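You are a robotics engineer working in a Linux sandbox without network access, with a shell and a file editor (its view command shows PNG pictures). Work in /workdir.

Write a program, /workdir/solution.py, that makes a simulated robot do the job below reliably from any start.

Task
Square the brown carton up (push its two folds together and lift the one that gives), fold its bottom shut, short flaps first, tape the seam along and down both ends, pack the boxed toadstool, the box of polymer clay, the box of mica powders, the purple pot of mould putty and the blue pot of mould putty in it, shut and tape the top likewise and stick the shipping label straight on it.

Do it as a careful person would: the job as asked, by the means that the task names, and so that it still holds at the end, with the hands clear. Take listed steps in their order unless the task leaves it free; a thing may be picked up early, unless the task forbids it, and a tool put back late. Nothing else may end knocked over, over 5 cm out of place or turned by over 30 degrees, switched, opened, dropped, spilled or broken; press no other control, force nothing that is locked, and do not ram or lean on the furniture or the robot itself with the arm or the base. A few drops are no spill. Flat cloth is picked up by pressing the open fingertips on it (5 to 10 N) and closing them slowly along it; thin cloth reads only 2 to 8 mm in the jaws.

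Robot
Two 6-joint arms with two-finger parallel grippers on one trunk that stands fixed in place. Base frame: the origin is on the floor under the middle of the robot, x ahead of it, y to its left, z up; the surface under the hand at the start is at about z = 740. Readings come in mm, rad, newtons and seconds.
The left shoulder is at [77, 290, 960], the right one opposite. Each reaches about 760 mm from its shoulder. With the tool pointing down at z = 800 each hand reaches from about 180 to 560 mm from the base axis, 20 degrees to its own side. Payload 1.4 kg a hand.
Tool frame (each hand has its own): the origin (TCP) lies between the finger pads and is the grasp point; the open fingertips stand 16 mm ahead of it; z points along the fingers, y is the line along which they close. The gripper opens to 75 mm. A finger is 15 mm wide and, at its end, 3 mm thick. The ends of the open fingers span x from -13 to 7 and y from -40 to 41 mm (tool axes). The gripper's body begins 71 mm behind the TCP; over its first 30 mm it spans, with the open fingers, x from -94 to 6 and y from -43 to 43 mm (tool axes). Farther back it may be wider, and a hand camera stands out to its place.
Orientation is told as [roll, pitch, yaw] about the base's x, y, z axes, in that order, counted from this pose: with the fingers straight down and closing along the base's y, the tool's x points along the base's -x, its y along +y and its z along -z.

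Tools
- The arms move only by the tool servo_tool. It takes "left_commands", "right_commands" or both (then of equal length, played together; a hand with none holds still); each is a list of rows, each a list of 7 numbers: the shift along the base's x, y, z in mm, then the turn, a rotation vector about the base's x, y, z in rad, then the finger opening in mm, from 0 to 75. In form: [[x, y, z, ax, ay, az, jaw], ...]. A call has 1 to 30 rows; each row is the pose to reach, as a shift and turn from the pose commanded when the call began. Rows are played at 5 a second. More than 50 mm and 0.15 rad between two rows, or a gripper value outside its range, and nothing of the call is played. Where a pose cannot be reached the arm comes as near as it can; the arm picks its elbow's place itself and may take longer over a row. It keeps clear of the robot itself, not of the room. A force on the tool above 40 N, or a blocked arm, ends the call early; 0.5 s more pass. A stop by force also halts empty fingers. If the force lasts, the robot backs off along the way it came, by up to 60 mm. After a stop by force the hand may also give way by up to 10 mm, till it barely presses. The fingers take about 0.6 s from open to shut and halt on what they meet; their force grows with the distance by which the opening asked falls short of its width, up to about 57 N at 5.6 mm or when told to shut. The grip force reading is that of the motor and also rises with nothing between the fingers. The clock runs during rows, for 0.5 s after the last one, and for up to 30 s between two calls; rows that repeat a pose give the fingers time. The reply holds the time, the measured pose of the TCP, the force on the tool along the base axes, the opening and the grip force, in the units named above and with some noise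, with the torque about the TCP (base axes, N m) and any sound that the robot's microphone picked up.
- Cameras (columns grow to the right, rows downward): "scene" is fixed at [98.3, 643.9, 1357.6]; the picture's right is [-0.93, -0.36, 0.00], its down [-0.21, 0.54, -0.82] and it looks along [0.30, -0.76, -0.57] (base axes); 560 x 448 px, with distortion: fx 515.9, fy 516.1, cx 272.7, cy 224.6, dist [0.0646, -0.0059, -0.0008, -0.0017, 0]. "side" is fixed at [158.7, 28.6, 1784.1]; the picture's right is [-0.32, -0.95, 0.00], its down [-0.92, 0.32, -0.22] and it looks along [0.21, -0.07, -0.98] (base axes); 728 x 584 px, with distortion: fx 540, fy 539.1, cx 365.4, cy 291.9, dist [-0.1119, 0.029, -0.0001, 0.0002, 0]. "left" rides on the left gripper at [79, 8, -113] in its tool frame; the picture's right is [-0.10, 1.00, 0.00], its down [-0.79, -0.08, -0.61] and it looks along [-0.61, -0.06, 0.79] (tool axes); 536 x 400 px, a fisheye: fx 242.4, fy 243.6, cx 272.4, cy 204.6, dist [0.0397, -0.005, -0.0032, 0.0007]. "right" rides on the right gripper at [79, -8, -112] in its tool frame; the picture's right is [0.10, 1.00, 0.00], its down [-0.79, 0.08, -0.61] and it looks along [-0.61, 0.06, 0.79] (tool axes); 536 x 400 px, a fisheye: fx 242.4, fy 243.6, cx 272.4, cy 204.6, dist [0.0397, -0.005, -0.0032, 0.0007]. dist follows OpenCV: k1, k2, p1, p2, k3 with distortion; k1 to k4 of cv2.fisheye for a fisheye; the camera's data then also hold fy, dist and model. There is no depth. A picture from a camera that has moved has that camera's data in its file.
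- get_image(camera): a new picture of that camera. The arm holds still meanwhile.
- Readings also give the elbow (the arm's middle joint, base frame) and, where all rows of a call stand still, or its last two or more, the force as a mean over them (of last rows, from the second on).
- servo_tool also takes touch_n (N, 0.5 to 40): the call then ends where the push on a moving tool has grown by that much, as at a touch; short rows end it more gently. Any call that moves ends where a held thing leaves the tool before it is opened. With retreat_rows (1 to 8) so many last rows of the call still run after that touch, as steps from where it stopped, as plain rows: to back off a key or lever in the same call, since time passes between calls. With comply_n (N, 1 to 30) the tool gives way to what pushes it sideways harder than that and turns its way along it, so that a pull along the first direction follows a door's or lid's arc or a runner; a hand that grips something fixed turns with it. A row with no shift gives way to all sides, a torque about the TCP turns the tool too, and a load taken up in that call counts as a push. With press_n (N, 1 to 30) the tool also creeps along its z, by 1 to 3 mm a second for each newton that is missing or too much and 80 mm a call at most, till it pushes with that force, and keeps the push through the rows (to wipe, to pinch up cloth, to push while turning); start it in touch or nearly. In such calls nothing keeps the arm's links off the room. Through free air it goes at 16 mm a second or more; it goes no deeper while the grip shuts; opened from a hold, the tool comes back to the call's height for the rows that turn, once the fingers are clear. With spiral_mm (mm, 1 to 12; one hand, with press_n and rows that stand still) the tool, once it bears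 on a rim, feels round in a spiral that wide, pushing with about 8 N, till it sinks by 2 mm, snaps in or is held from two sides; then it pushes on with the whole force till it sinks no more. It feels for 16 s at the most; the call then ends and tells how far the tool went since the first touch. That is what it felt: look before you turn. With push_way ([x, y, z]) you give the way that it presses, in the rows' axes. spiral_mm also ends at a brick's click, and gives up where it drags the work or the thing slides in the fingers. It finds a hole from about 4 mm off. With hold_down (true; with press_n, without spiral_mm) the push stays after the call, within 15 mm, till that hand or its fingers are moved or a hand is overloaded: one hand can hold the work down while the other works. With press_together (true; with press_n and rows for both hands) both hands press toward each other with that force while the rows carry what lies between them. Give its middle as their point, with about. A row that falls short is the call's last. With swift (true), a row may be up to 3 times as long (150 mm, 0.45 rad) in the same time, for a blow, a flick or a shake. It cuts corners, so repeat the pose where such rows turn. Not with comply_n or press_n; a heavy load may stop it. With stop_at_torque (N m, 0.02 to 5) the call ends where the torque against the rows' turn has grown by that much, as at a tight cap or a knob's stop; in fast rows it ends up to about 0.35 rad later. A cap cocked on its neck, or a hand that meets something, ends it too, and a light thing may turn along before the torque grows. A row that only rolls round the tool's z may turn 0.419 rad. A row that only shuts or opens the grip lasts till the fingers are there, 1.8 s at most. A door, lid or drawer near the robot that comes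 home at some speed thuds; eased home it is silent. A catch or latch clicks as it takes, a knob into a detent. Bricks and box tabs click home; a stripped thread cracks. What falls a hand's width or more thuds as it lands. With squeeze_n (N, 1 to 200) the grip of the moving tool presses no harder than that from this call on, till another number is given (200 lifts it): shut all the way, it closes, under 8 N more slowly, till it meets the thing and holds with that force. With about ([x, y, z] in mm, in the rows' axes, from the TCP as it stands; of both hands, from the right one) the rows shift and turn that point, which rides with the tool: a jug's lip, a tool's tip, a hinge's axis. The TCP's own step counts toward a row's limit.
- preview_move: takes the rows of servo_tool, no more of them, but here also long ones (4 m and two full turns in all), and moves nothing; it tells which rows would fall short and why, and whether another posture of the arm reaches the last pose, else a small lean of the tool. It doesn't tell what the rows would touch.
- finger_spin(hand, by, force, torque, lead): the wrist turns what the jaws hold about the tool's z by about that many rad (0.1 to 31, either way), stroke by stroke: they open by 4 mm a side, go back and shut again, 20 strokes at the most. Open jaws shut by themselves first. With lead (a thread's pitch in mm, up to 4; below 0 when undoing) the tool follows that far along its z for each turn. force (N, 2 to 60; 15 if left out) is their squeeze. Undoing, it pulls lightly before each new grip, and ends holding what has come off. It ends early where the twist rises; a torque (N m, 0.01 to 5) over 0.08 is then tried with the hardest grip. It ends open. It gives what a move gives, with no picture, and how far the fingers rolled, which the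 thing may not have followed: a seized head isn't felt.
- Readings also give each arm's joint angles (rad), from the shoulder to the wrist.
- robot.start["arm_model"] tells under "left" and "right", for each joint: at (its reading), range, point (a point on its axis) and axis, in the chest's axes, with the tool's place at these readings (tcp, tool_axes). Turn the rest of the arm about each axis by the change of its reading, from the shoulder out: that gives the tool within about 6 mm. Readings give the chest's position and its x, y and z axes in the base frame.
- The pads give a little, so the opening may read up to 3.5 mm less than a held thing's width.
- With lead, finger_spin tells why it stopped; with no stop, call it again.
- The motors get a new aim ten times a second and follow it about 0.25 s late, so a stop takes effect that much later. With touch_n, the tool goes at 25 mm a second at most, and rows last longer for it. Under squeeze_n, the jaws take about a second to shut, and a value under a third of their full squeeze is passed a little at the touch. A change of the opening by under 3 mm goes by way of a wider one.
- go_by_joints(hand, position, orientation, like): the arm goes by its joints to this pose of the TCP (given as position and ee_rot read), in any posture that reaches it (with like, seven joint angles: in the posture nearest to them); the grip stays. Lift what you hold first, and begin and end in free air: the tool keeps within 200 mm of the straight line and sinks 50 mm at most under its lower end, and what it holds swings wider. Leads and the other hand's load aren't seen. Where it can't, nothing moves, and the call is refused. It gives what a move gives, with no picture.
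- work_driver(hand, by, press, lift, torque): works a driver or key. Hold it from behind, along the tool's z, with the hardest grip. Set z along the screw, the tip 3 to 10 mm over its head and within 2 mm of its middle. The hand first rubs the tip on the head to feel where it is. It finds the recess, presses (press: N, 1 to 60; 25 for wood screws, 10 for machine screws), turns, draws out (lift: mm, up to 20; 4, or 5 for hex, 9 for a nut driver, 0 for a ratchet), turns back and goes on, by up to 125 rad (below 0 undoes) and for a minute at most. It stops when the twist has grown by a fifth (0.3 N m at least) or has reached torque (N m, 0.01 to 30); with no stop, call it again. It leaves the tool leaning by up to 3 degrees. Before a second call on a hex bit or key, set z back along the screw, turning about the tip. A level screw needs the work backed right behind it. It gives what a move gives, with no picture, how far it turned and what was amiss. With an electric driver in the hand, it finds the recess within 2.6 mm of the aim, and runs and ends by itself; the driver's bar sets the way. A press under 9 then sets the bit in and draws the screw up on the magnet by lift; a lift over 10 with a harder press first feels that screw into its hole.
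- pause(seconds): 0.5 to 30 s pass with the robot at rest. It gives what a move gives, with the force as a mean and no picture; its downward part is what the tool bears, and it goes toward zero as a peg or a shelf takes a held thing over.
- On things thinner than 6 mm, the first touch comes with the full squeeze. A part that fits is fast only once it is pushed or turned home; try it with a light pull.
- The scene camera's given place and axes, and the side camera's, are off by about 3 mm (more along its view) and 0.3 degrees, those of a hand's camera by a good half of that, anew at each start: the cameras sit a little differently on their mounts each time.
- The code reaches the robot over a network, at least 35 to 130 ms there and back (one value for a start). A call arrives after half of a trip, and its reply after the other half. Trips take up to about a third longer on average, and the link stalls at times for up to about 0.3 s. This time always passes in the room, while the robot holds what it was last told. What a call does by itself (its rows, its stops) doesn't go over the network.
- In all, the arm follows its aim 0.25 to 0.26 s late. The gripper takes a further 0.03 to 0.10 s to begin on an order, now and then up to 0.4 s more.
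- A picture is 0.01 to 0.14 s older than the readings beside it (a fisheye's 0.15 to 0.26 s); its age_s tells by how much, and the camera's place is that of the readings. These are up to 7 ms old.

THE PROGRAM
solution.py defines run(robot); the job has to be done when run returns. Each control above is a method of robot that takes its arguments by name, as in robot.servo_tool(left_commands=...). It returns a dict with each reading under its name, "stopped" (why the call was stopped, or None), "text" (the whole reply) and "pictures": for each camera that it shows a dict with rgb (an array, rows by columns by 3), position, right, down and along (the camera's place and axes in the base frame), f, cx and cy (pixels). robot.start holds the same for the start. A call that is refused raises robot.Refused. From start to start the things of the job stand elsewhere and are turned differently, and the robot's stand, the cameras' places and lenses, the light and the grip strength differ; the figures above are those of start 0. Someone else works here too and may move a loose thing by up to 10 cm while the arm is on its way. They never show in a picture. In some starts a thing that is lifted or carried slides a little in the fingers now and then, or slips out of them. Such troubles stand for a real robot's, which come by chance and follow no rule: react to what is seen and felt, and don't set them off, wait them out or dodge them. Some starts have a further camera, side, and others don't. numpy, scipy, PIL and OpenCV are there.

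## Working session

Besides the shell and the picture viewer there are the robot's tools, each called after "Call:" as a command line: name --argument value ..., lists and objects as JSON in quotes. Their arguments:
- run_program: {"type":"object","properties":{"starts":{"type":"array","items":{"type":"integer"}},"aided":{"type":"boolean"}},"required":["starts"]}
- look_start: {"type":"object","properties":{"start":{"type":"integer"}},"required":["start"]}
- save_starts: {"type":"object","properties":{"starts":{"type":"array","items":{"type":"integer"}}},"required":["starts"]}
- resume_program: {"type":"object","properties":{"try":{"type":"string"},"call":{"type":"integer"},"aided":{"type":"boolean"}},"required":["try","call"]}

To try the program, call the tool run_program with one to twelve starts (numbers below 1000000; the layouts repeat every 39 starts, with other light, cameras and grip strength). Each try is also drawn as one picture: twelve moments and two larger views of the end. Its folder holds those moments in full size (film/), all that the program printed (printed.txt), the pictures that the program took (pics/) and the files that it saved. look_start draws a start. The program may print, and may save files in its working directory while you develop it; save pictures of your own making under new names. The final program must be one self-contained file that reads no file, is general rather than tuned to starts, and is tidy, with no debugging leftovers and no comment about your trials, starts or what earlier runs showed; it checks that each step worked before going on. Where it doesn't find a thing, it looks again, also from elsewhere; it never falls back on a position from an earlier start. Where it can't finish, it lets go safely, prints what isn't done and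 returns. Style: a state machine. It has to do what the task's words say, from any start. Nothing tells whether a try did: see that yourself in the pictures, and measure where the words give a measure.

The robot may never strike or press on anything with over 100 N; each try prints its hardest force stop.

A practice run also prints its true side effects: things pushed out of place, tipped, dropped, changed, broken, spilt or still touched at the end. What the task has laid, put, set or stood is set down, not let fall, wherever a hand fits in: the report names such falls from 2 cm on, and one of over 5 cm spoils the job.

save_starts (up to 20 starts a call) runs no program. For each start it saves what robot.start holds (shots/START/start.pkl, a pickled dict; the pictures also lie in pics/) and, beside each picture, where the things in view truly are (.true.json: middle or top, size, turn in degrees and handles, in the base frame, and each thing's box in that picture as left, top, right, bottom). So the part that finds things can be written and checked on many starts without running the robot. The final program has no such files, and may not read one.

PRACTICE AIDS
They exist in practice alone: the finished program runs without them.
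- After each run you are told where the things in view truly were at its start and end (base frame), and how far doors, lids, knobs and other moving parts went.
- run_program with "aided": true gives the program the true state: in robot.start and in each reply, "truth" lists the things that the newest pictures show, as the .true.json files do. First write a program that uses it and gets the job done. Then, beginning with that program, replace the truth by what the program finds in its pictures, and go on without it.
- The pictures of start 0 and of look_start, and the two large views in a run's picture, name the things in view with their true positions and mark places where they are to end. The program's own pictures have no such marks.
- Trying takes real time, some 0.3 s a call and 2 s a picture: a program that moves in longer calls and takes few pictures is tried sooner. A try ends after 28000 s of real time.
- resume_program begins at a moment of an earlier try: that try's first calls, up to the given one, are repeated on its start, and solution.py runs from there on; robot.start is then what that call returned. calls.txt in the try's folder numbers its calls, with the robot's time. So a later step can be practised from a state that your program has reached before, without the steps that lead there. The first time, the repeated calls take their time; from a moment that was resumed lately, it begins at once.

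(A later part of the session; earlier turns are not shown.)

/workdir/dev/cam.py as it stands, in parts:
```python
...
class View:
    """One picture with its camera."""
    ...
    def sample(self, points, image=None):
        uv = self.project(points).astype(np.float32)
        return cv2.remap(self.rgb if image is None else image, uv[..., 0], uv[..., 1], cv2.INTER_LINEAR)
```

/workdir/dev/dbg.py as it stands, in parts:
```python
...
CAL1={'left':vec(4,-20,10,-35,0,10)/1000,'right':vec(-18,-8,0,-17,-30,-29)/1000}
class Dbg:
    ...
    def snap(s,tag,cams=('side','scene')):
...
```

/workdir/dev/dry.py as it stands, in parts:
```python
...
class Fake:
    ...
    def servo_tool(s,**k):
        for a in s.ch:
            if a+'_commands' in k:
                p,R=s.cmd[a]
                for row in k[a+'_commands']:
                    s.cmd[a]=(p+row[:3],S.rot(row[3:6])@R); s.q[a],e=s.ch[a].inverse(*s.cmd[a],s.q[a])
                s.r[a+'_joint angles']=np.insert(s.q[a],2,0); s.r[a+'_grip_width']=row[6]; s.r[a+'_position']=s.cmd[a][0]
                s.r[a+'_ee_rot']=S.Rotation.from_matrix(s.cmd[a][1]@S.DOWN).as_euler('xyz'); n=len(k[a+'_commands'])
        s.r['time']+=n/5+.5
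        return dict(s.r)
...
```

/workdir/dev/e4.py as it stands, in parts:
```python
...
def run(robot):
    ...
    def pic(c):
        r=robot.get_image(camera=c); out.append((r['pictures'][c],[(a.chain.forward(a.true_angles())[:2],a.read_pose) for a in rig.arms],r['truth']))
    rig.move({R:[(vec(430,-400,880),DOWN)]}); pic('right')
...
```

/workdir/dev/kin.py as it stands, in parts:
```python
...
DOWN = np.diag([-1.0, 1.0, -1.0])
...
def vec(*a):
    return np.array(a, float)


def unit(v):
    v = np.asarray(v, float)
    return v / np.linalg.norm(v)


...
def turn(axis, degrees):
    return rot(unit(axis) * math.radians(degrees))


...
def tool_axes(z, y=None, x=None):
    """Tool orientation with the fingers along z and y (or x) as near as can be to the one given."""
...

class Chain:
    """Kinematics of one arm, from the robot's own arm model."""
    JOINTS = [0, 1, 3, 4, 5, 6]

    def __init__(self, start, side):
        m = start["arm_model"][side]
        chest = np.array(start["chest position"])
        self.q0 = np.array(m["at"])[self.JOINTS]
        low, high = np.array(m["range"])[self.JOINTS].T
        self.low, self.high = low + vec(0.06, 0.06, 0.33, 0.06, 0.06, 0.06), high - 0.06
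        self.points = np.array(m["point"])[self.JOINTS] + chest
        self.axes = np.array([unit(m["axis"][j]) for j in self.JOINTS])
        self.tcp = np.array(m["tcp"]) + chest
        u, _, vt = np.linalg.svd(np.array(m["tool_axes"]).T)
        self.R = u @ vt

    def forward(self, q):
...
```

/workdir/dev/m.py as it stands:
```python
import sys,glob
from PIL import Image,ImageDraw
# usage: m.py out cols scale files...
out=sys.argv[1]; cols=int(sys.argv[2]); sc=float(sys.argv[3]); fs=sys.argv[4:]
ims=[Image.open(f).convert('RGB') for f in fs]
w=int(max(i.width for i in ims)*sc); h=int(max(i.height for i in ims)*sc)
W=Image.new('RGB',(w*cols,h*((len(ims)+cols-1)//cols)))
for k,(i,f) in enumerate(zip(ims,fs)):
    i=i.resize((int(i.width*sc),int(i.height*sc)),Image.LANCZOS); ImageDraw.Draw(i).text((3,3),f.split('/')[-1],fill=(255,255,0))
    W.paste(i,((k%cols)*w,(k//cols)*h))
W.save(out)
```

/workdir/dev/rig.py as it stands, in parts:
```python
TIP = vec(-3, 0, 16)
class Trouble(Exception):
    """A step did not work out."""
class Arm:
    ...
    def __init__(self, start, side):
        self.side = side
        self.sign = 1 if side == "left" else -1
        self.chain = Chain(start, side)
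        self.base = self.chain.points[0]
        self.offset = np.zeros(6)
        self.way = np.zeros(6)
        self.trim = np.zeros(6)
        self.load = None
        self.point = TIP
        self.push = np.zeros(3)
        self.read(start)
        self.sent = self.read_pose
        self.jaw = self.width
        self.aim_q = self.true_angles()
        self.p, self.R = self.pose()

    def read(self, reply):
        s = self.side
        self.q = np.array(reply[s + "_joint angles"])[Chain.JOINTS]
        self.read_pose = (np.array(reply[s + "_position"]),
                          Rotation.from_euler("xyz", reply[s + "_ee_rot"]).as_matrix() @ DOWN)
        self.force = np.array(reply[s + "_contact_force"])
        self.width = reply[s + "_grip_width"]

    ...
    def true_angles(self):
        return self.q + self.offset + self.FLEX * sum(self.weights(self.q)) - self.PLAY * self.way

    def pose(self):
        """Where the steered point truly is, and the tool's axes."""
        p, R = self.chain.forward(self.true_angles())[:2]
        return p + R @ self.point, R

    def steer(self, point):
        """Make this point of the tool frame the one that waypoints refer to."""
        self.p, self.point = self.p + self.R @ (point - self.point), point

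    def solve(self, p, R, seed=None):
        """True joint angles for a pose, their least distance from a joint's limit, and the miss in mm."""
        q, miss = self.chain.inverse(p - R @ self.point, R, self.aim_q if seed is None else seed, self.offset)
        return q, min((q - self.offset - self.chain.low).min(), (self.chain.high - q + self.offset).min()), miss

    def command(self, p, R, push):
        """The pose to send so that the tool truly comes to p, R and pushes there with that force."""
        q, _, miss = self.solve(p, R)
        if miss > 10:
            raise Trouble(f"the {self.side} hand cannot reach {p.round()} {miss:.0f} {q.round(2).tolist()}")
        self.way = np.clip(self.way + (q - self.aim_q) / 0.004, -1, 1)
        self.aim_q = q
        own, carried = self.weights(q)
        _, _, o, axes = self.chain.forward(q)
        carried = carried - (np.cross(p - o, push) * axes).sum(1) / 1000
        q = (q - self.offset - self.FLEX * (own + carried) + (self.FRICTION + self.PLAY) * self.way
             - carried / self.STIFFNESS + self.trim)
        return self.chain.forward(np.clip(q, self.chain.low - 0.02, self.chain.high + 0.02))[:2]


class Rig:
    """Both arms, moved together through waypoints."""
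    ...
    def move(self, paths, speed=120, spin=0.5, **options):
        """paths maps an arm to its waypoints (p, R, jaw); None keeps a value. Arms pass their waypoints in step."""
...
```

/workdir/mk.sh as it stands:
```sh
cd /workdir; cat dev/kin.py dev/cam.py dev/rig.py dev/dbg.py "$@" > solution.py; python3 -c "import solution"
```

Call:
run_program --starts '[1]' --aided true

```text
start 1: the program ran to its end; ended at 42 s after 32 calls; force stops 0; side effects: pk gun is still touched; picture: runs/009_start1/film.png
truly, at the start (base frame, mm): brown carton middle [505.0, 35.0, 742.0], turned -90.0 degrees; boxed toadstool middle [611.0, 346.0, 761.0], turned 155.0 degrees; brown carton inside top [460.0, 35.0, 818.0], turned -90.0 degrees; box of polymer clay middle [553.0, 222.0, 757.0], turned -32.0 degrees; box of mica powders middle [638.0, 186.0, 756.0], turned -100.0 degrees; pot of mould putty middle [460.0, 227.0, 761.0], turned 107.0 degrees; pot of mould putty middle [417.0, 336.0, 761.0], turned 16.0 degrees; shipping label middle [675.0, -285.0, 815.0], turned -90.0 degrees; brown carton left bottom flap middle [420.0, 65.0, 748.0], turned to 0.0 degrees (shut 90.0, open 0.0); red tape gun middle [469.0, -378.0, 769.0], turned 6.0 degrees; brown carton front bottom flap middle [416.0, 35.0, 742.0], turned to 0.0 degrees (shut 90.0, open 0.0); brown carton left wall middle [505.0, 65.0, 748.0], turned to 2.0 degrees (shut 90.0, open 0.0); brown carton left top flap middle [590.0, 65.0, 748.0], turned to 0.0 degrees (shut 90.0, open 0.0); brown carton right bottom flap middle [420.0, -145.0, 744.0], turned to -0.0 degrees (shut 90.0, open 0.0); brown carton front top flap middle [594.0, 35.0, 742.0], turned to 0.0 degrees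 (shut 90.0, open 0.0); brown carton back bottom flap middle [416.0, -115.0, 751.0], turned to 0.0 degrees (shut 90.0, open 0.0)
truly, at the end (base frame, mm): brown carton middle [505.0, 35.0, 745.0], turned -90.0 degrees; boxed toadstool middle [611.0, 346.0, 761.0], turned 155.0 degrees; brown carton inside top [460.0, 32.0, 822.0], turned -90.0 degrees; box of polymer clay middle [553.0, 222.0, 757.0], turned -32.0 degrees; box of mica powders middle [638.0, 186.0, 756.0], turned -100.0 degrees; pot of mould putty middle [460.0, 227.0, 761.0], turned 107.0 degrees; pot of mould putty middle [417.0, 336.0, 761.0], turned 16.0 degrees; shipping label middle [675.0, -285.0, 815.0], turned -90.0 degrees; red tape gun middle [428.0, -135.0, 824.0], turned 34.0 degrees; brown carton front top flap middle [594.0, 35.0, 745.0], turned to -0.0 degrees (shut 90.0, open 0.0); brown carton left top flap middle [590.0, 65.0, 753.0], turned to 0.0 degrees (shut 90.0, open 0.0); brown carton left wall middle [505.0, 65.0, 753.0], turned to 2.0 degrees (shut 90.0, open 0.0); brown carton back top flap middle [594.0, -115.0, 749.0], turned to 0.0 degrees (shut 90.0, open 0.0); brown carton back wall middle [505.0, -115.0, 749.0], turned to 178.0 degrees (shut 90.0, open 0.0); brown carton back bottom flap middle [416.0, -115.0, 749.0], turned to 0.4 degrees (shut 90.0, open 0.0); brown carton front bottom flap middle [416.0, 35.0, 745.0], turned to 0.0 degrees (shut 90.0, open 0.0)
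truly, parts that move: brown carton left bottom flap turns from 90 (shut) to 0 (open) degrees: 0 at the start, 0 to 0 on the way, 0 at the end; brown carton front bottom flap turns from 90 (shut) to 0 (open) degrees: 0 at the start, 0 to 0 on the way, 0 at the end; brown carton left wall turns from 90 (shut) to 0 (open) degrees: 2 at the start, 2 to 2 on the way, 2 at the end; brown carton left top flap turns from 90 (shut) to 0 (open) degrees: 0 at the start, 0 to 0 on the way, 0 at the end; brown carton right bottom flap turns from 90 (shut) to 0 (open) degrees: -0 at the start, -0 to -0 on the way, 0 at the end; brown carton front top flap turns from 90 (shut) to 0 (open) degrees: 0 at the start, 0 to 0 on the way, -0 at the end; brown carton back bottom flap turns from 90 (shut) to 0 (open) degrees: 0 at the start, 0 to 0.4 on the way, 0.4 at the end; brown carton back wall turns from 90 (shut) to 0 (open) degrees: 178 at the start, 178 to 178 on the way, 178 at the end
21.7
[0.9, -0.4, -5.3] [ -7.6   0.9 -11.9] [-1.8 30.5 10.5 13.7  2.5  4.3]
[0.4, 0.0, -2.4] [-8.5  1.2 -9.8] [-1.8 18.4 18.9  6.2  2.5  4.3]
```

```bash
cd /workdir; ls runs/009_start1/pics/*.png | tail -n +5 > /tmp/l; python3 dev/m.py pics/a.png 3 1.1 $(sed -n '2p;3p;4p;6p;7p;8p;10p;11p;13p' /tmp/l)
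```

```text
(no output)
```

View /workdir/pics/a.png

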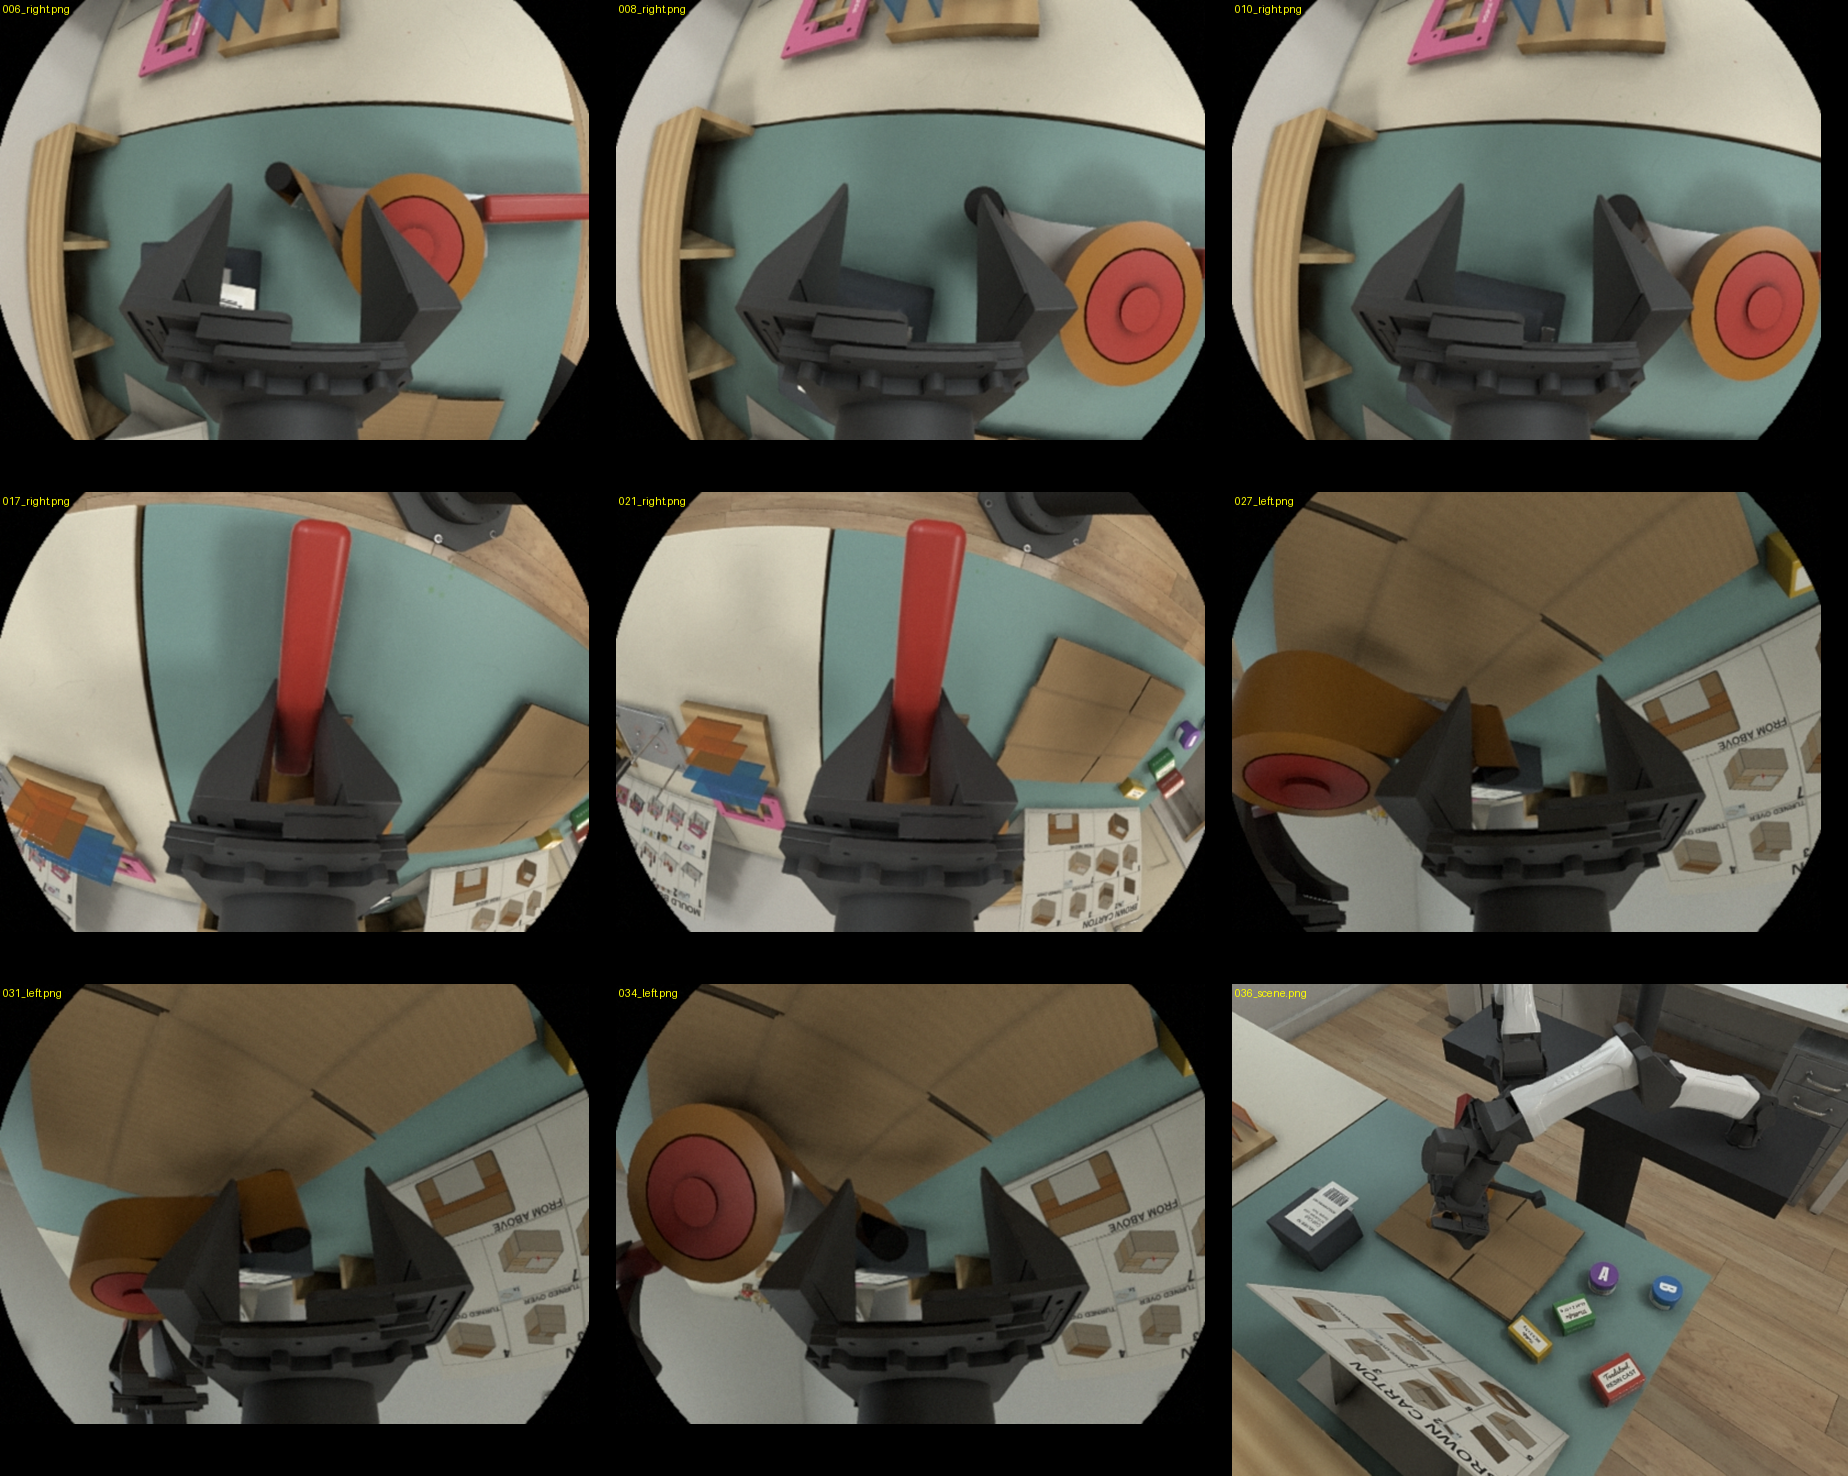

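```bash
cd /workdir; cat > dev/a6.py <<'E'
import sys,pickle; sys.path.insert(0,'dev')
from kin import *; from cam import *
from PIL import Image
O=pickle.load(open('runs/009_start1/log.pkl','rb'))
G=turn(Z,6); gc=vec(469,-378,0)
us=np.arange(-170,170,.4); vs=np.arange(80,-80,-.4)
ims=[]
for k,z in ((0,785),(1,793)):
    v=View(O[k][0]); (p,R),(p0,R0)=O[k][1][1]; v.p=p+R@R0.T@(v.p-p0); v.R=R@R0.T@v.R
    print(G.T@(v.p-gc))
    P=np.stack(np.broadcast_arrays(us[None],vs[:,None],float(z)),-1)@G.T+gc
    im=v.sample(P)
    for u in range(-160,170,20):
        for w in range(-60,80,20): cv2.circle(im,(int((u+170)/.4),int((80-w)/.4)),1,(255,255,0) if u%100 or w else (255,0,255),-1)
    ims.append(im)
top=np.hstack(ims)
def crop(f,b): return (255*(np.array(Image.open(f).crop(b).resize((425,425),Image.BICUBIC))[...,:3]/255)**.6).astype(np.uint8)
r='runs/009_start1/pics/';q='runs/002_start1/pics/'
b=np.hstack([crop(r+'006_right.png',(230,135,320,225)),crop(r+'027_left.png',(190,180,280,270)),crop(q+'004_right.png',(245,55,335,145)),crop(q+'007_right.png',(245,155,335,245))])
Image.fromarray(np.vstack([top,b])).save('pics/a.png')
E
python3 dev/a6.py
```

```text
[-124.16378222  -14.79017518 1007.21861086]
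[ 60.24780327  -6.73317437 987.98249559]
```

View /workdir/pics/a.png

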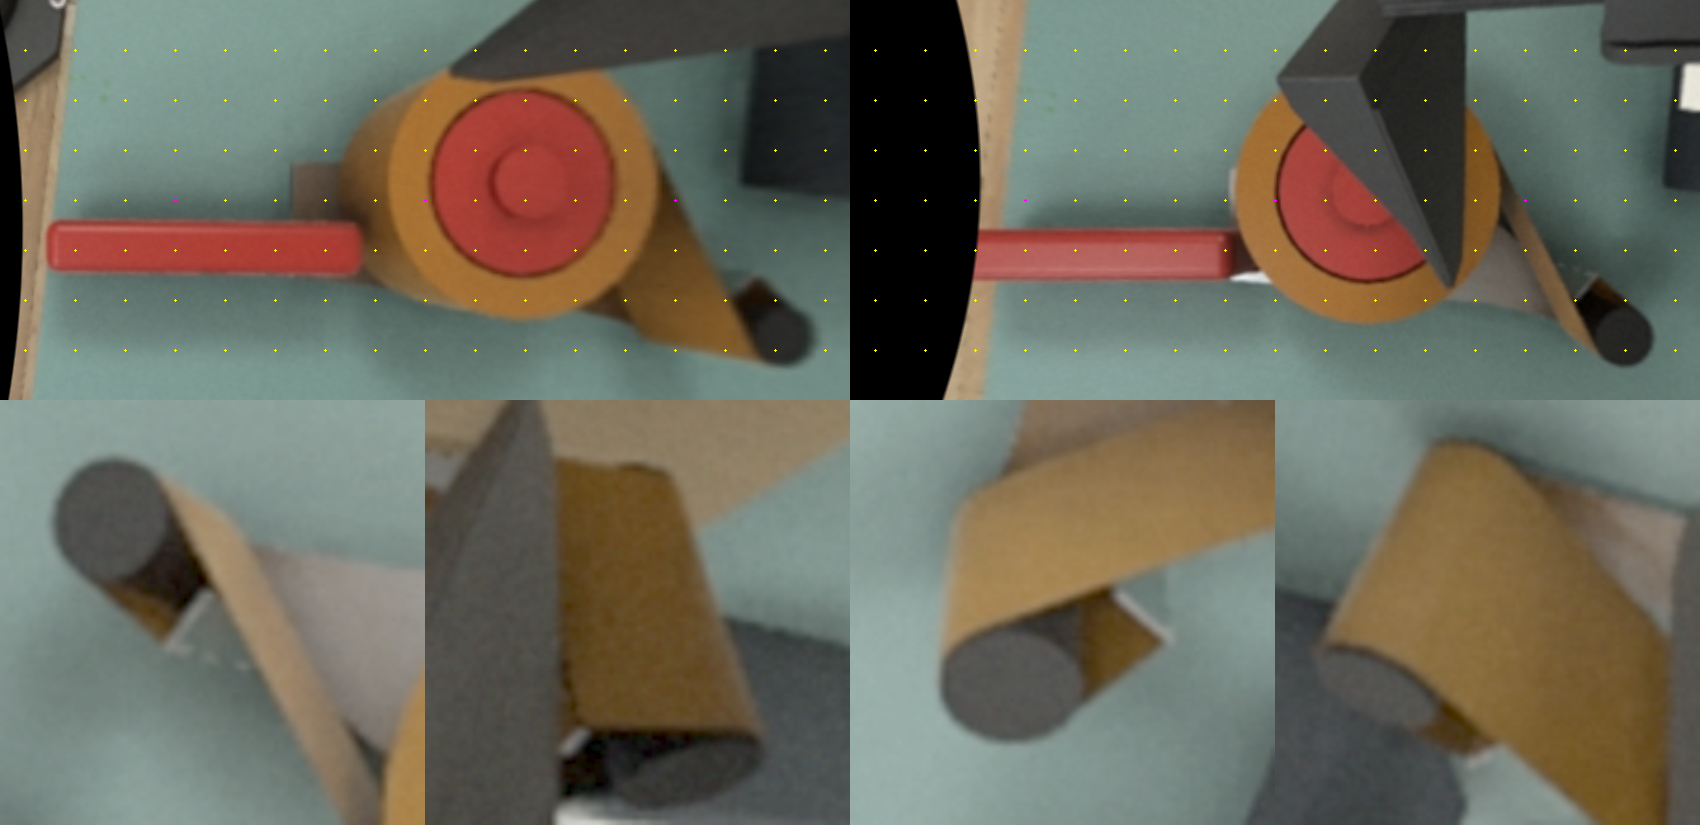

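```bash
cd /workdir; cat > dev/e5.py <<'E'
def gun_axes(t,phi):
    c,s=math.cos(math.radians(phi)),math.sin(math.radians(phi)); u=-(t*c+Z*s); v=Z*c-t*s
    return np.column_stack([u,v,np.cross(u,v)])
def run(robot):
    rig=Rig(robot); L,R=rig.arms; D=Dbg(rig)
    for a in rig.arms: a.offset=CAL1[a.side]; a.aim_q=a.true_angles(); a.p,a.R=a.pose()
    G=turn(Z,6); gc=vec(469,-378,769); Rg=turn(Y,-20)@DOWN
    h=gc+G@vec(-52,-18,-14)
    rig.move({R:[(h+100*Z,G@Rg,60),(h+40*Z,)],L:[(vec(505,115,800),tool_axes(vec(.3,-.5,-.8),x=-X),0)]})
    rig.move({R:[(h,)],L:[(vec(505,115,748),None,None,-8*Z)]},speed=40)
    rig.move({R:[(None,None,0)]*4})
    R.load=(.35,TIP+Rg.T@vec(70,15,14))
    R.steer(TIP+Rg.T@vec(194,-33,13))
    rig.move({R:[(R.p+170*Z,)]},speed=80)
    t=unit([-.7,.7,0]); a=vec(590,-180,764)
    rig.move({R:[(a+100*Z,gun_axes(t,60)@Rg),(a+20*Z,)]}); D.snap('above',('side','left','right'))
    rig.move({R:[(a,None,None,-6*Z)]},speed=20); D.snap('down',('side','left'))
    for k in range(3):
        rig.move({R:[(R.p+t*50,)]},speed=40); D.snap('pull',('side','left'))
    rig.move({R:[(R.p+t*40+Z*30,None,None,0*Z)]},speed=40); D.snap('lift',('side','left'))
    rig.move({R:[(R.p+t*12-Z*30,None,None,-6*Z)]},speed=40); D.snap('down',('side','left'))
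    for phi in (100,120,130,138):
        rig.move({R:[(None,gun_axes(t,phi)@Rg)]},spin=.3); D.snap('tilt%d'%phi,('side','left'))
    rig.move({R:[(R.p+40*Z,None,None,0*Z),(R.p+80*Z,gun_axes(t,90)@Rg)]},speed=40); T=D.snap('up',('side','left','scene'))
    print([t for n,t in T.items() if 'tape' in n])
E
sh mk.sh dev/e5.py; python3 dev/dry.py 2>&1 | tail -1
```

```text
solution.Trouble: the right hand cannot reach [ 593. -209.  873.] 29 [0.11, 0.16, 2.07, -0.18, 1.02, 1.97]
```

```bash
cd /workdir; cat > dev/a7.py <<'E'
import sys,pickle; sys.path.insert(0,'dev')
from kin import *; from cam import *
from PIL import Image
xs=np.arange(900,120,-3.5);ys=np.arange(480,-800,-3.5)
G=np.stack(np.broadcast_arrays(xs[:,None],ys[None],745.),-1)
ims=[]
for s in range(20):
    d=pickle.load(open(f'shots/{s}/start.pkl','rb'))
    im=View(d['pictures']['side']).sample(G)
    for x in range(200,900,100):
        for y in range(-700,500,100): cv2.circle(im,(int((480-y)/3.5),int((900-x)/3.5)),1,(255,255,0) if x!=500 or y else (255,0,255),-1)
    cv2.putText(im,str(s),(3,15),0,.5,(255,255,0)); ims.append(im)
    print(s,d['chest position'],d['left_position'],d['right_position'],d['arm_model']['left']['point'][0], d['left_ee_rot'],d['right_ee_rot'])
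Image.fromarray(np.vstack([np.hstack(ims[i:i+4]) for i in range(0,20,4)])).save('pics/a.png')
E
python3 dev/a7.py
```

```text
0 [-0.0, -0.0, 960.1] [309.5, 121.9, 956.2] [339.2, -200.5, 955.6] [60.0, 300.0, -40.9] [-0.009, -0.001, -0.003] [0.009, 0.0, 0.0]
1 [-0.0, -0.1, 959.9] [320.9, 227.6, 954.9] [290.7, -417.1, 981.6] [60.0, 300.0, -40.9] [0.0, 0.005, -0.002] [-0.009, 0.003, -0.007]
2 [-0.0, 0.1, 960.0] [376.4, 198.6, 956.4] [354.0, -173.0, 956.0] [60.0, 300.0, -40.9] [0.007, -0.002, -0.002] [0.007, -0.002, 0.004]
3 [0.1, 0.2, 960.0] [284.0, 174.9, 1008.9] [313.8, -111.5, 956.3] [60.0, 300.0, -40.9] [-0.009, -0.002, 0.0] [0.012, -0.002, 0.003]
4 [-0.1, -0.1, 960.2] [290.7, 163.8, 1015.2] [278.5, -439.6, 975.1] [60.0, 300.0, -40.9] [-0.009, -0.002, 0.0] [-0.012, 0.0, -0.004]
5 [0.1, 0.0, 960.0] [341.6, 196.3, 977.2] [315.9, -104.7, 956.5] [60.0, 300.0, -40.9] [-0.01, -0.002, 0.0] [0.009, 0.0, 0.004]
6 [-0.0, 0.1, 960.2] [297.3, 403.6, 953.3] [331.0, -213.9, 994.1] [60.0, 300.0, -40.9] [0.009, 0.005, 0.002] [0.01, -0.005, 0.002]
7 [0.1, -0.3, 960.0] [352.3, 173.5, 956.2] [313.0, -116.7, 956.9] [60.0, 300.0, -40.9] [-0.005, 0.003, -0.003] [0.014, -0.006, 0.002]
8 [-0.1, -0.0, 960.0] [313.1, 537.3, 956.5] [316.9, -101.3, 956.3] [60.0, 300.0, -40.9] [0.014, -0.002, 0.002] [0.01, 0.0, 0.005]
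9 [-0.1, -0.0, 959.9] [243.8, 483.5, 1019.1] [269.4, -64.9, 1007.7] [60.0, 300.0, -40.9] [0.009, 0.002, 0.005] [0.014, -0.025, 0.003]
10 [0.1, -0.3, 960.1] [304.7, 139.3, 988.4] [301.8, -141.4, 1007.2] [60.0, 300.0, -40.9] [0.002, -0.009, -0.002] [0.011, -0.002, 0.002]
11 [-0.2, 0.1, 960.1] [265.0, 464.6, 954.7] [326.6, -523.7, 955.8] [60.0, 300.0, -40.9] [0.003, 0.004, 0.004] [-0.014, -0.003, -0.005]
12 [-0.1, -0.1, 959.7] [305.0, 543.6, 956.2] [326.2, -77.7, 956.2] [60.0, 300.0, -40.9] [0.014, 0.002, 0.005] [0.002, -0.011, 0.002]
13 [0.1, 0.2, 959.9] [336.1, 204.5, 955.5] [286.7, -423.9, 984.2] [60.0, 300.0, -40.9] [-0.009, 0.001, -0.005] [-0.009, 0.005, -0.003]
14 [-0.1, 0.0, 960.0] [293.4, 263.3, 955.6] [271.2, -38.1, 955.8] [60.0, 300.0, -40.9] [-0.009, -0.005, 0.0] [-0.002, -0.009, 0.006]
15 [0.1, 0.2, 959.8] [294.0, 414.8, 982.4] [328.2, -219.0, 995.8] [60.0, 300.0, -40.9] [0.009, 0.002, 0.002] [0.011, -0.005, 0.002]
16 [-0.4, 0.0, 960.1] [301.8, 147.5, 989.3] [356.6, -166.7, 956.1] [60.0, 300.0, -40.9] [0.005, -0.009, 0.0] [0.011, 0.0, 0.002]
17 [-0.0, -0.1, 959.9] [290.5, 415.5, 954.4] [307.1, -246.8, 1024.4] [60.0, 300.0, -40.9] [0.005, 0.007, 0.005] [0.007, -0.002, 0.002]
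18 [-0.1, -0.1, 960.1] [266.0, 460.0, 953.1] [304.9, -135.5, 955.9] [60.0, 300.0, -40.9] [0.011, 0.005, 0.004] [0.009, -0.004, 0.004]
19 [0.2, -0.0, 960.0] [302.1, 144.7, 1001.1] [299.6, -146.5, 977.7] [60.0, 300.0, -40.9] [0.002, -0.009, -0.003] [0.009, -0.002, 0.002]
```

View /workdir/pics/a.png

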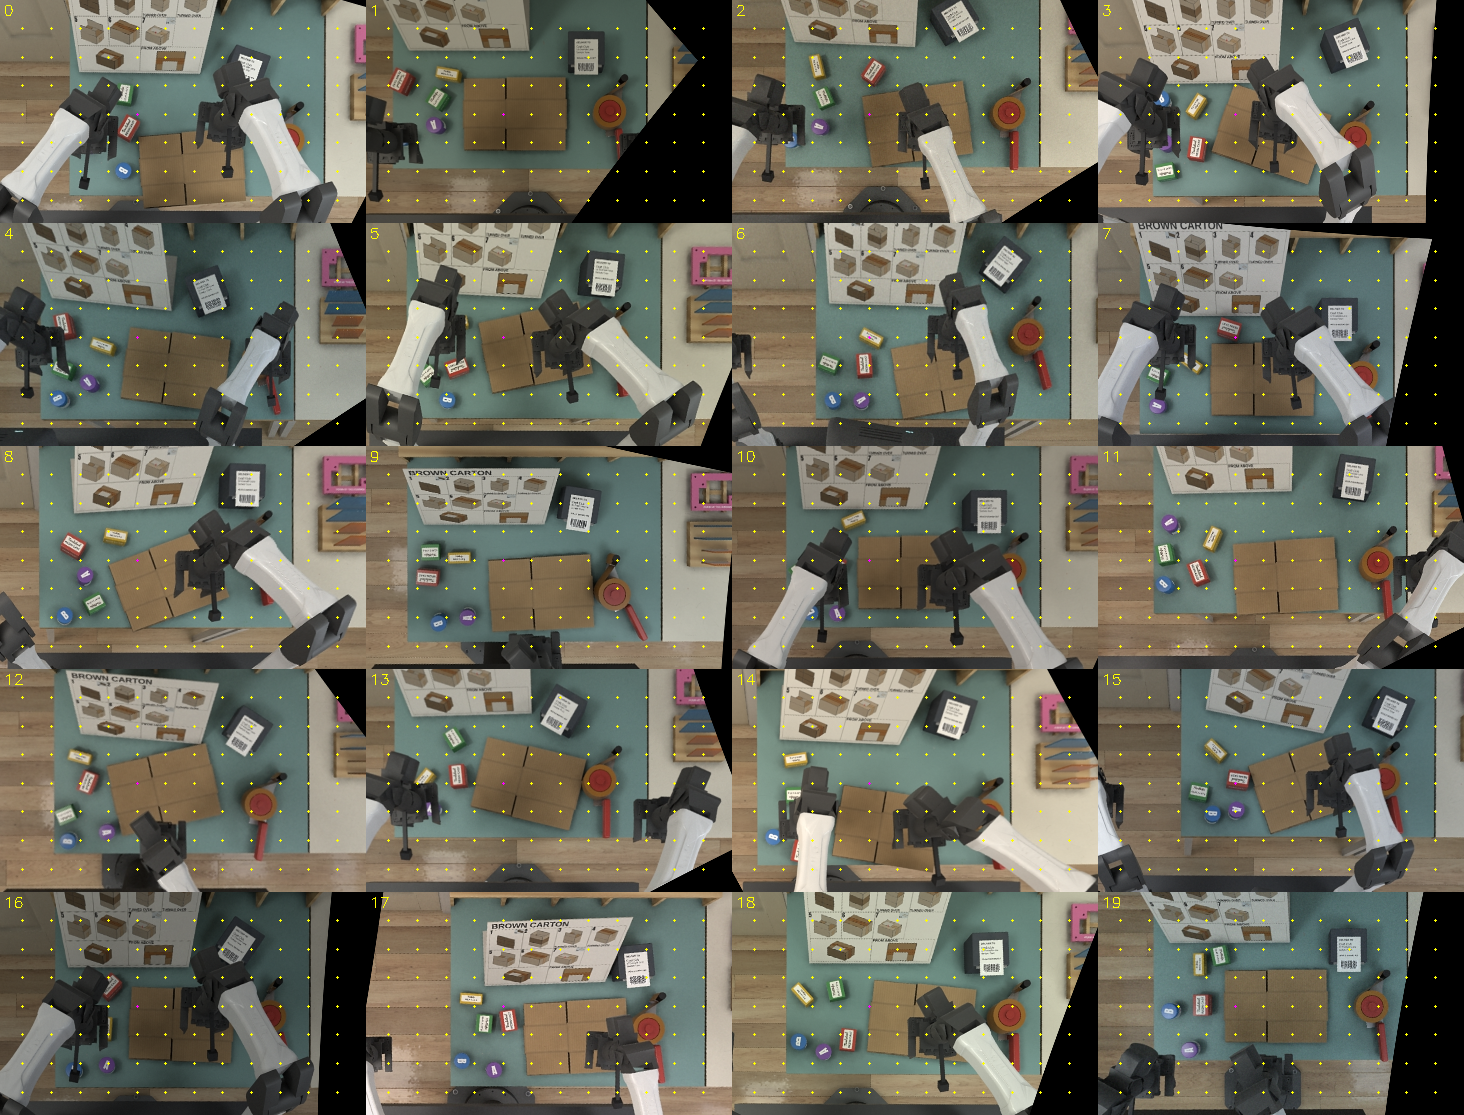

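```bash
cd /workdir; cat > dev/a8.py <<'E'
import sys,pickle; sys.path.insert(0,'dev')
from kin import *
np.set_printoptions(precision=2,suppress=True,linewidth=200)
S=pickle.load(open('shots/1/start.pkl','rb'))
for side in ('left','right'):
    ch=Chain(S,side); p,R,o,a=ch.forward(vec(0,0,np.pi/2,0,np.pi/2,0)); print(p,R,o,a,sep='\n')
E
python3 dev/a8.py
```

```text
[ 565.26  299.91 1240.01]
[[ 0. -0.  1.]
 [ 0.  1.  0.]
 [-1.  0.  0.]]
[[  60.    299.9   919.  ]
 [  80.04  299.92  959.9 ]
 [  79.95  299.85 1223.91]
 [ 324.96  299.81 1283.94]
 [ 398.99  299.83 1323.42]
 [ 434.26  299.86 1284.01]]
[[ 0.  0. -1.]
 [ 0.  1.  0.]
 [ 0.  1.  0.]
 [ 0.  1.  0.]
 [-0.  0.  1.]
 [-1. -0. -0.]]
[ 565.28 -300.15 1239.88]
[[ 0.  0.  1.]
 [-0.  1. -0.]
 [-1. -0.  0.]]
[[  60.   -300.1   919.  ]
 [  79.95 -300.07  959.9 ]
 [  80.03 -300.08 1223.86]
 [ 324.98 -300.05 1283.88]
 [ 398.96 -300.05 1323.41]
 [ 434.28 -300.14 1283.91]]
[[ 0.  0.  1.]
 [-0.  1.  0.]
 [-0.  1.  0.]
 [-0.  1.  0.]
 [ 0.  0. -1.]
 [ 1. -0.  0.]]
```

```bash
cd /workdir; python3 - <<'E'
s=open('dev/kin.py').read()
s=s[:s.index('class Chain')]+'''def about(axis, angle):
    """Rotation by an angle in rad about the base's axis 0, 1 or 2."""
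    c, s = math.cos(angle), math.sin(angle)
    return np.array(([[1, 0, 0], [0, c, -s], [0, s, c]], [[c, 0, s], [0, 1, 0], [-s, 0, c]],
                     [[c, -s, 0], [s, c, 0], [0, 0, 1]])[axis])


class Chain:
    """Kinematics of one arm: a turning base, three pitch joints, a wrist yaw and a roll."""
    JOINTS = [0, 1, 3, 4, 5, 6]
    SHOULDER, UPPER, FORE, LINK = 20.0, 264.0, vec(245, 0, 60), 74.0
    WRIST = vec(-44, 0, -166.3)
    AHEAD = np.array([[0.0, 0, 1], [0, 1, 0], [-1, 0, 0]])

    def __init__(self, start, side):
        model = start["arm_model"][side]
        self.sign = 1 if side == "left" else -1
        self.q0 = np.array(model["at"])[self.JOINTS]
        self.base = vec(*model["point"][0][:2], model["point"][1][2]) + start["chest position"]
        low, high = np.array(model["range"])[self.JOINTS].T
        self.low, self.high = low + vec(0.1, 0.1, 0.36, 0.07, 0.1, 0.12), high - vec(0.1, 0.1, 0.1, 0.07, 0.1, 0.12)

    def forward(self, q):
        """The TCP, the tool's axes, and a point and the axis of each joint."""
        s = self.sign
        plane = about(2, -s * q[0])
        link = plane @ about(1, q[1] + q[2] + q[3] - math.pi / 2)
        hand = link @ about(2, s * (q[4] - math.pi / 2))
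        R = hand @ about(0, -s * q[5]) @ self.AHEAD
        shoulder = self.base + self.SHOULDER * plane[:, 0]
        elbow = shoulder + plane @ vec(math.sin(q[1]), 0, math.cos(q[1])) * self.UPPER
        pitch = elbow + plane @ about(1, q[1] + q[2] - math.pi / 2) @ self.FORE
        wrist = pitch + self.LINK * link[:, 0]
        return (wrist - R @ self.WRIST, R, np.array([self.base, shoulder, elbow, pitch, wrist, wrist]),
                np.array([-s * Z, plane[:, 1], plane[:, 1], plane[:, 1], s * link[:, 2], -s * hand[:, 0]]))

    def inverse(self, p, R):
        """Joint angles for a pose, whatever their limits; the elbow's goes below zero out of reach."""
        s = self.sign
        x, y, z = p + R @ self.WRIST - self.base
        heading = math.atan2(y, x)
        M = about(2, -heading) @ R @ self.AHEAD.T
        pitch = math.atan2(-M[2, 0], M[0, 0])
        out = math.hypot(x, y) - self.SHOULDER - self.LINK * math.cos(pitch)
        up = z + self.LINK * math.sin(pitch)
        fore, crank = math.hypot(self.FORE[0], self.FORE[2]), math.atan2(self.FORE[2], self.FORE[0])
        c = (out * out + up * up - self.UPPER ** 2 - fore ** 2) / (2 * self.UPPER * fore)
        bend = math.acos(max(c, -1)) if c < 1 else 2 * (1 - c)
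        lift = math.atan2(out, up) - math.atan2(fore * math.sin(bend), self.UPPER + fore * math.cos(bend))
        return vec(-s * heading, lift, bend + crank, pitch - lift - bend - crank + math.pi / 2,
                   math.pi / 2 + s * math.asin(max(-1, min(1, M[1, 0]))), -s * math.atan2(-M[1, 2], M[1, 1]))

    def slack(self, q):
        """The least distance (rad) of any joint from its limits."""
        return min((q - self.low).min(), (self.high - q).min())
'''
open('dev/kin.py','w').write(s)
s=open('dev/rig.py').read()
a=s.index("    def solve("); b=s.index("    def command(")
s=s[:a]+s[b:]
a=s.index("        q, _, miss = self.solve"); b=s.index("        self.way = np.clip")
s=s[:a]+'''        q = self.chain.inverse(p - R @ self.point, R)
        if self.chain.slack(q - self.offset) < -0.03:
            raise Trouble(f"the {self.side} hand cannot reach {p.round()} {q.round(2).tolist()}")
'''+s[b:]
s=s.replace("self.chain.points[0]","self.chain.base")
open('dev/rig.py','w').write(s)
s=open('dev/dry.py').read()
s=s.replace("s.q[a],e=s.ch[a].inverse(*s.cmd[a],s.q[a])","s.q[a]=s.ch[a].inverse(*s.cmd[a])")
open('dev/dry.py','w').write(s)
E
cat > dev/a8.py <<'E'
import sys,pickle; sys.path.insert(0,'dev')
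from kin import *
np.set_printoptions(precision=2,suppress=True,linewidth=200)
D=pickle.load(open('runs/003_start1/log.pkl','rb')); S=D['start']
for s in ('left','right'):
    ch=Chain(S,s); E=[]
    for L in D['log']:
        r=L['r'][-1]; q=np.array(r[s+'_joint angles'])[ch.JOINTS]
        E.append(np.r_[ch.forward(q)[0]-r[s+'_position'],1000*(ch.inverse(np.array(r[s+'_position']),Rotation.from_euler('xyz',r[s+'_ee_rot']).as_matrix()@DOWN)-q)])
    print(np.mean(E,0),np.std(E,0))
def gun_axes(t,phi):
    c,s=math.cos(math.radians(phi)),math.sin(math.radians(phi)); u=-(t*c+Z*s); v=Z*c-t*s
    return np.column_stack([u,v,np.cross(u,v)])
psis=range(45,226,15); print('                    ',np.array(psis))
for rev,beta in ((0,0),(0,20),(0,35),(1,0),(1,20),(1,40)):
    Rg=turn(Y,-beta)@turn(Z,180*rev)@DOWN; pt=Rg.T@vec(205,-33,0)
    for c in ((350,-200),(430,-200),(350,-60),(430,-60)):
        out=[]
        for psi in psis:
            t=turn(Z,psi)@X; m=(9,0)
            for h in (920,845):
                for a,dz,phi in ((-120,-50,88),(-120,12,88),(0,12,50),(120,12,25),(120,-50,25),(120,-50,55)):
                    R=gun_axes(t,phi)@Rg; q=ch.inverse(vec(*c,h+dz)+t*a-R@pt,R); m=min(m,(ch.slack(q),np.minimum(q-ch.low,ch.high-q).argmin()))
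            out.append('%5.2f/%d'%m)
        print(rev,beta,c,*out)
E
python3 dev/a8.py
```

```text
[ 0.03 -0.11 -0.05 -0.41  0.21 -0.48  0.74 -0.45 -0.45] [0.26 0.26 0.33 0.64 0.82 1.5  1.28 0.89 0.85]
[ 0.03 -0.1  -0.1   0.21  0.06 -0.58  0.65 -0.06  0.44] [0.26 0.22 0.37 0.57 0.89 1.66 1.22 0.94 0.9 ]
                     [ 45  60  75  90 105 120 135 150 165 180 195 210 225]
0 0 (350, -200) -2.16/3 -1.17/5 -1.17/5 -1.17/5 -1.17/5 -1.17/5 -1.17/3 -2.81/1 -2.04/1 -3.28/3 -3.41/3 -2.59/3 -2.75/3
0 0 (430, -200) -1.17/5 -1.17/5 -1.17/5 -1.17/5 -1.17/5 -1.17/5 -1.17/5 -1.77/3 -2.82/1 -3.08/3 -3.21/3 -2.86/3 -2.81/2
0 0 (350, -60) -6.07/3 -3.00/3 -1.17/5 -1.17/5 -1.17/5 -1.17/5 -1.17/5 -1.17/5 -1.24/3 -2.81/1 -3.68/3 -2.60/3 -2.86/3
0 0 (430, -60) -6.80/3 -1.17/5 -1.17/5 -1.17/5 -1.17/5 -1.17/5 -1.17/5 -1.17/5 -1.17/5 -1.31/3 -3.35/3 -3.16/3 -3.53/2
0 20 (350, -200) -2.41/3 -1.84/3 -1.13/5 -1.18/5 -1.15/5 -1.06/5 -0.89/5 -0.71/5 -0.58/3 -0.81/3 -1.40/3 -1.80/3 -2.07/3
0 20 (430, -200) -5.62/3 -2.23/2 -1.13/5 -1.19/5 -0.98/5 -0.82/5 -0.67/5 -1.61/3 -1.86/1 -1.32/2 -2.19/2 -2.78/2 -3.16/2
0 20 (350, -60) -6.69/3 -6.19/3 -2.92/2 -1.60/2 -1.19/5 -1.13/5 -0.93/5 -0.78/5 -0.62/5 -2.23/1 -0.64/3 -1.58/2 -2.32/2
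0 20 (430, -60) -7.19/3 -6.52/3 -4.31/3 -1.19/5 -1.16/5 -1.02/5 -0.87/5 -0.69/5 -0.66/3 -2.07/3 -1.86/2 -2.99/2 -5.90/3
0 35 (350, -200) -3.20/2 -2.33/2 -1.73/3 -1.09/3 -1.03/5 -0.98/5 -1.10/5 -1.06/5 -0.53/3 -0.77/3 -1.24/3 -1.62/3 -1.90/3
0 35 (430, -200) -6.38/3 -3.23/2 -1.92/2 -1.05/5 -1.01/5 -1.12/5 -0.86/5 -0.57/5 -1.24/1 -1.47/2 -2.23/2 -2.82/2 -3.22/2
0 35 (350, -60) -7.11/3 -6.67/3 -6.06/3 -2.66/2 -1.48/3 -1.15/5 -1.09/5 -1.04/5 -0.78/5 -0.53/5 -0.98/3 -1.67/2 -2.36/2
0 35 (430, -60) -7.67/3 -7.08/3 -6.30/3 -2.94/2 -1.17/2 -1.17/5 -1.03/5 -0.79/5 -0.54/5 -1.07/2 -2.09/2 -3.01/2 -5.64/3
1 0 (350, -200) -3.09/3 -0.10/2 -0.10/2 -0.07/2  0.06/2 -0.11/3 -0.39/3 -0.95/3 -2.36/1 -2.87/3 -3.28/3 -2.50/3 -2.57/3
1 0 (430, -200) -1.21/2 -0.36/2  0.02/2  0.13/2  0.16/3 -0.10/3 -0.42/3 -1.38/3 -1.82/1 -2.84/3 -3.20/3 -3.26/3 -3.23/2
1 0 (350, -60) -7.27/3 -4.54/2 -0.82/2 -0.02/2  0.03/2  0.17/2  0.06/3 -0.21/3 -0.62/3 -2.53/1 -3.91/3 -2.72/3 -2.70/3
1 0 (430, -60) -7.85/3 -2.31/2 -1.34/2 -0.28/2  0.29/2  0.31/3  0.04/3 -0.25/3 -0.74/3 -2.49/1 -3.47/3 -5.86/3 -3.94/2
1 20 (350, -200) -6.23/3 -3.08/2 -1.91/2 -0.52/3  0.03/4  0.07/4  0.10/4  0.07/4 -0.20/1 -1.08/3 -1.71/3 -2.12/3 -2.37/3
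1 20 (430, -200) -6.78/3 -5.76/3 -1.89/2  0.06/4  0.15/4  0.25/4  0.25/2 -0.12/2 -0.78/2 -1.85/2 -2.67/2 -3.17/2 -5.85/3
1 20 (350, -60) -7.59/3 -7.13/3 -6.42/3 -3.17/2 -1.06/2  0.08/4  0.18/4  0.27/4  0.13/2 -0.26/2 -1.11/2 -2.10/2 -2.77/2
1 20 (430, -60) -8.17/3 -7.49/3 -6.33/3 -2.63/2 -0.54/2  0.21/4  0.35/4  0.34/3 -0.16/2 -1.16/2 -2.39/2 -5.40/3 -6.21/3
1 40 (350, -200) -6.71/3 -6.21/3 -3.06/2 -1.92/2 -1.18/3 -0.39/3 -0.07/3 -0.05/3 -0.58/3 -1.01/3 -1.44/2 -1.80/2 -2.02/2
1 40 (430, -200) -7.37/3 -6.71/3 -5.84/3 -2.30/2 -0.73/3  0.14/4  0.07/3 -0.70/2 -1.38/2 -2.05/2 -2.62/2 -3.04/2 -3.68/3
1 40 (350, -60) -7.99/3 -7.62/3 -7.08/3 -6.37/3 -3.20/2 -1.65/2 -0.26/3  0.15/4 -0.23/2 -0.88/2 -1.55/2 -2.18/2 -2.69/2
1 40 (430, -60) -8.74/2 -8.14/3 -7.40/3 -6.44/3 -3.22/2 -1.22/2  0.17/4 -0.49/2 -1.19/2 -1.96/2 -2.73/2 -5.03/3 -5.74/3
```

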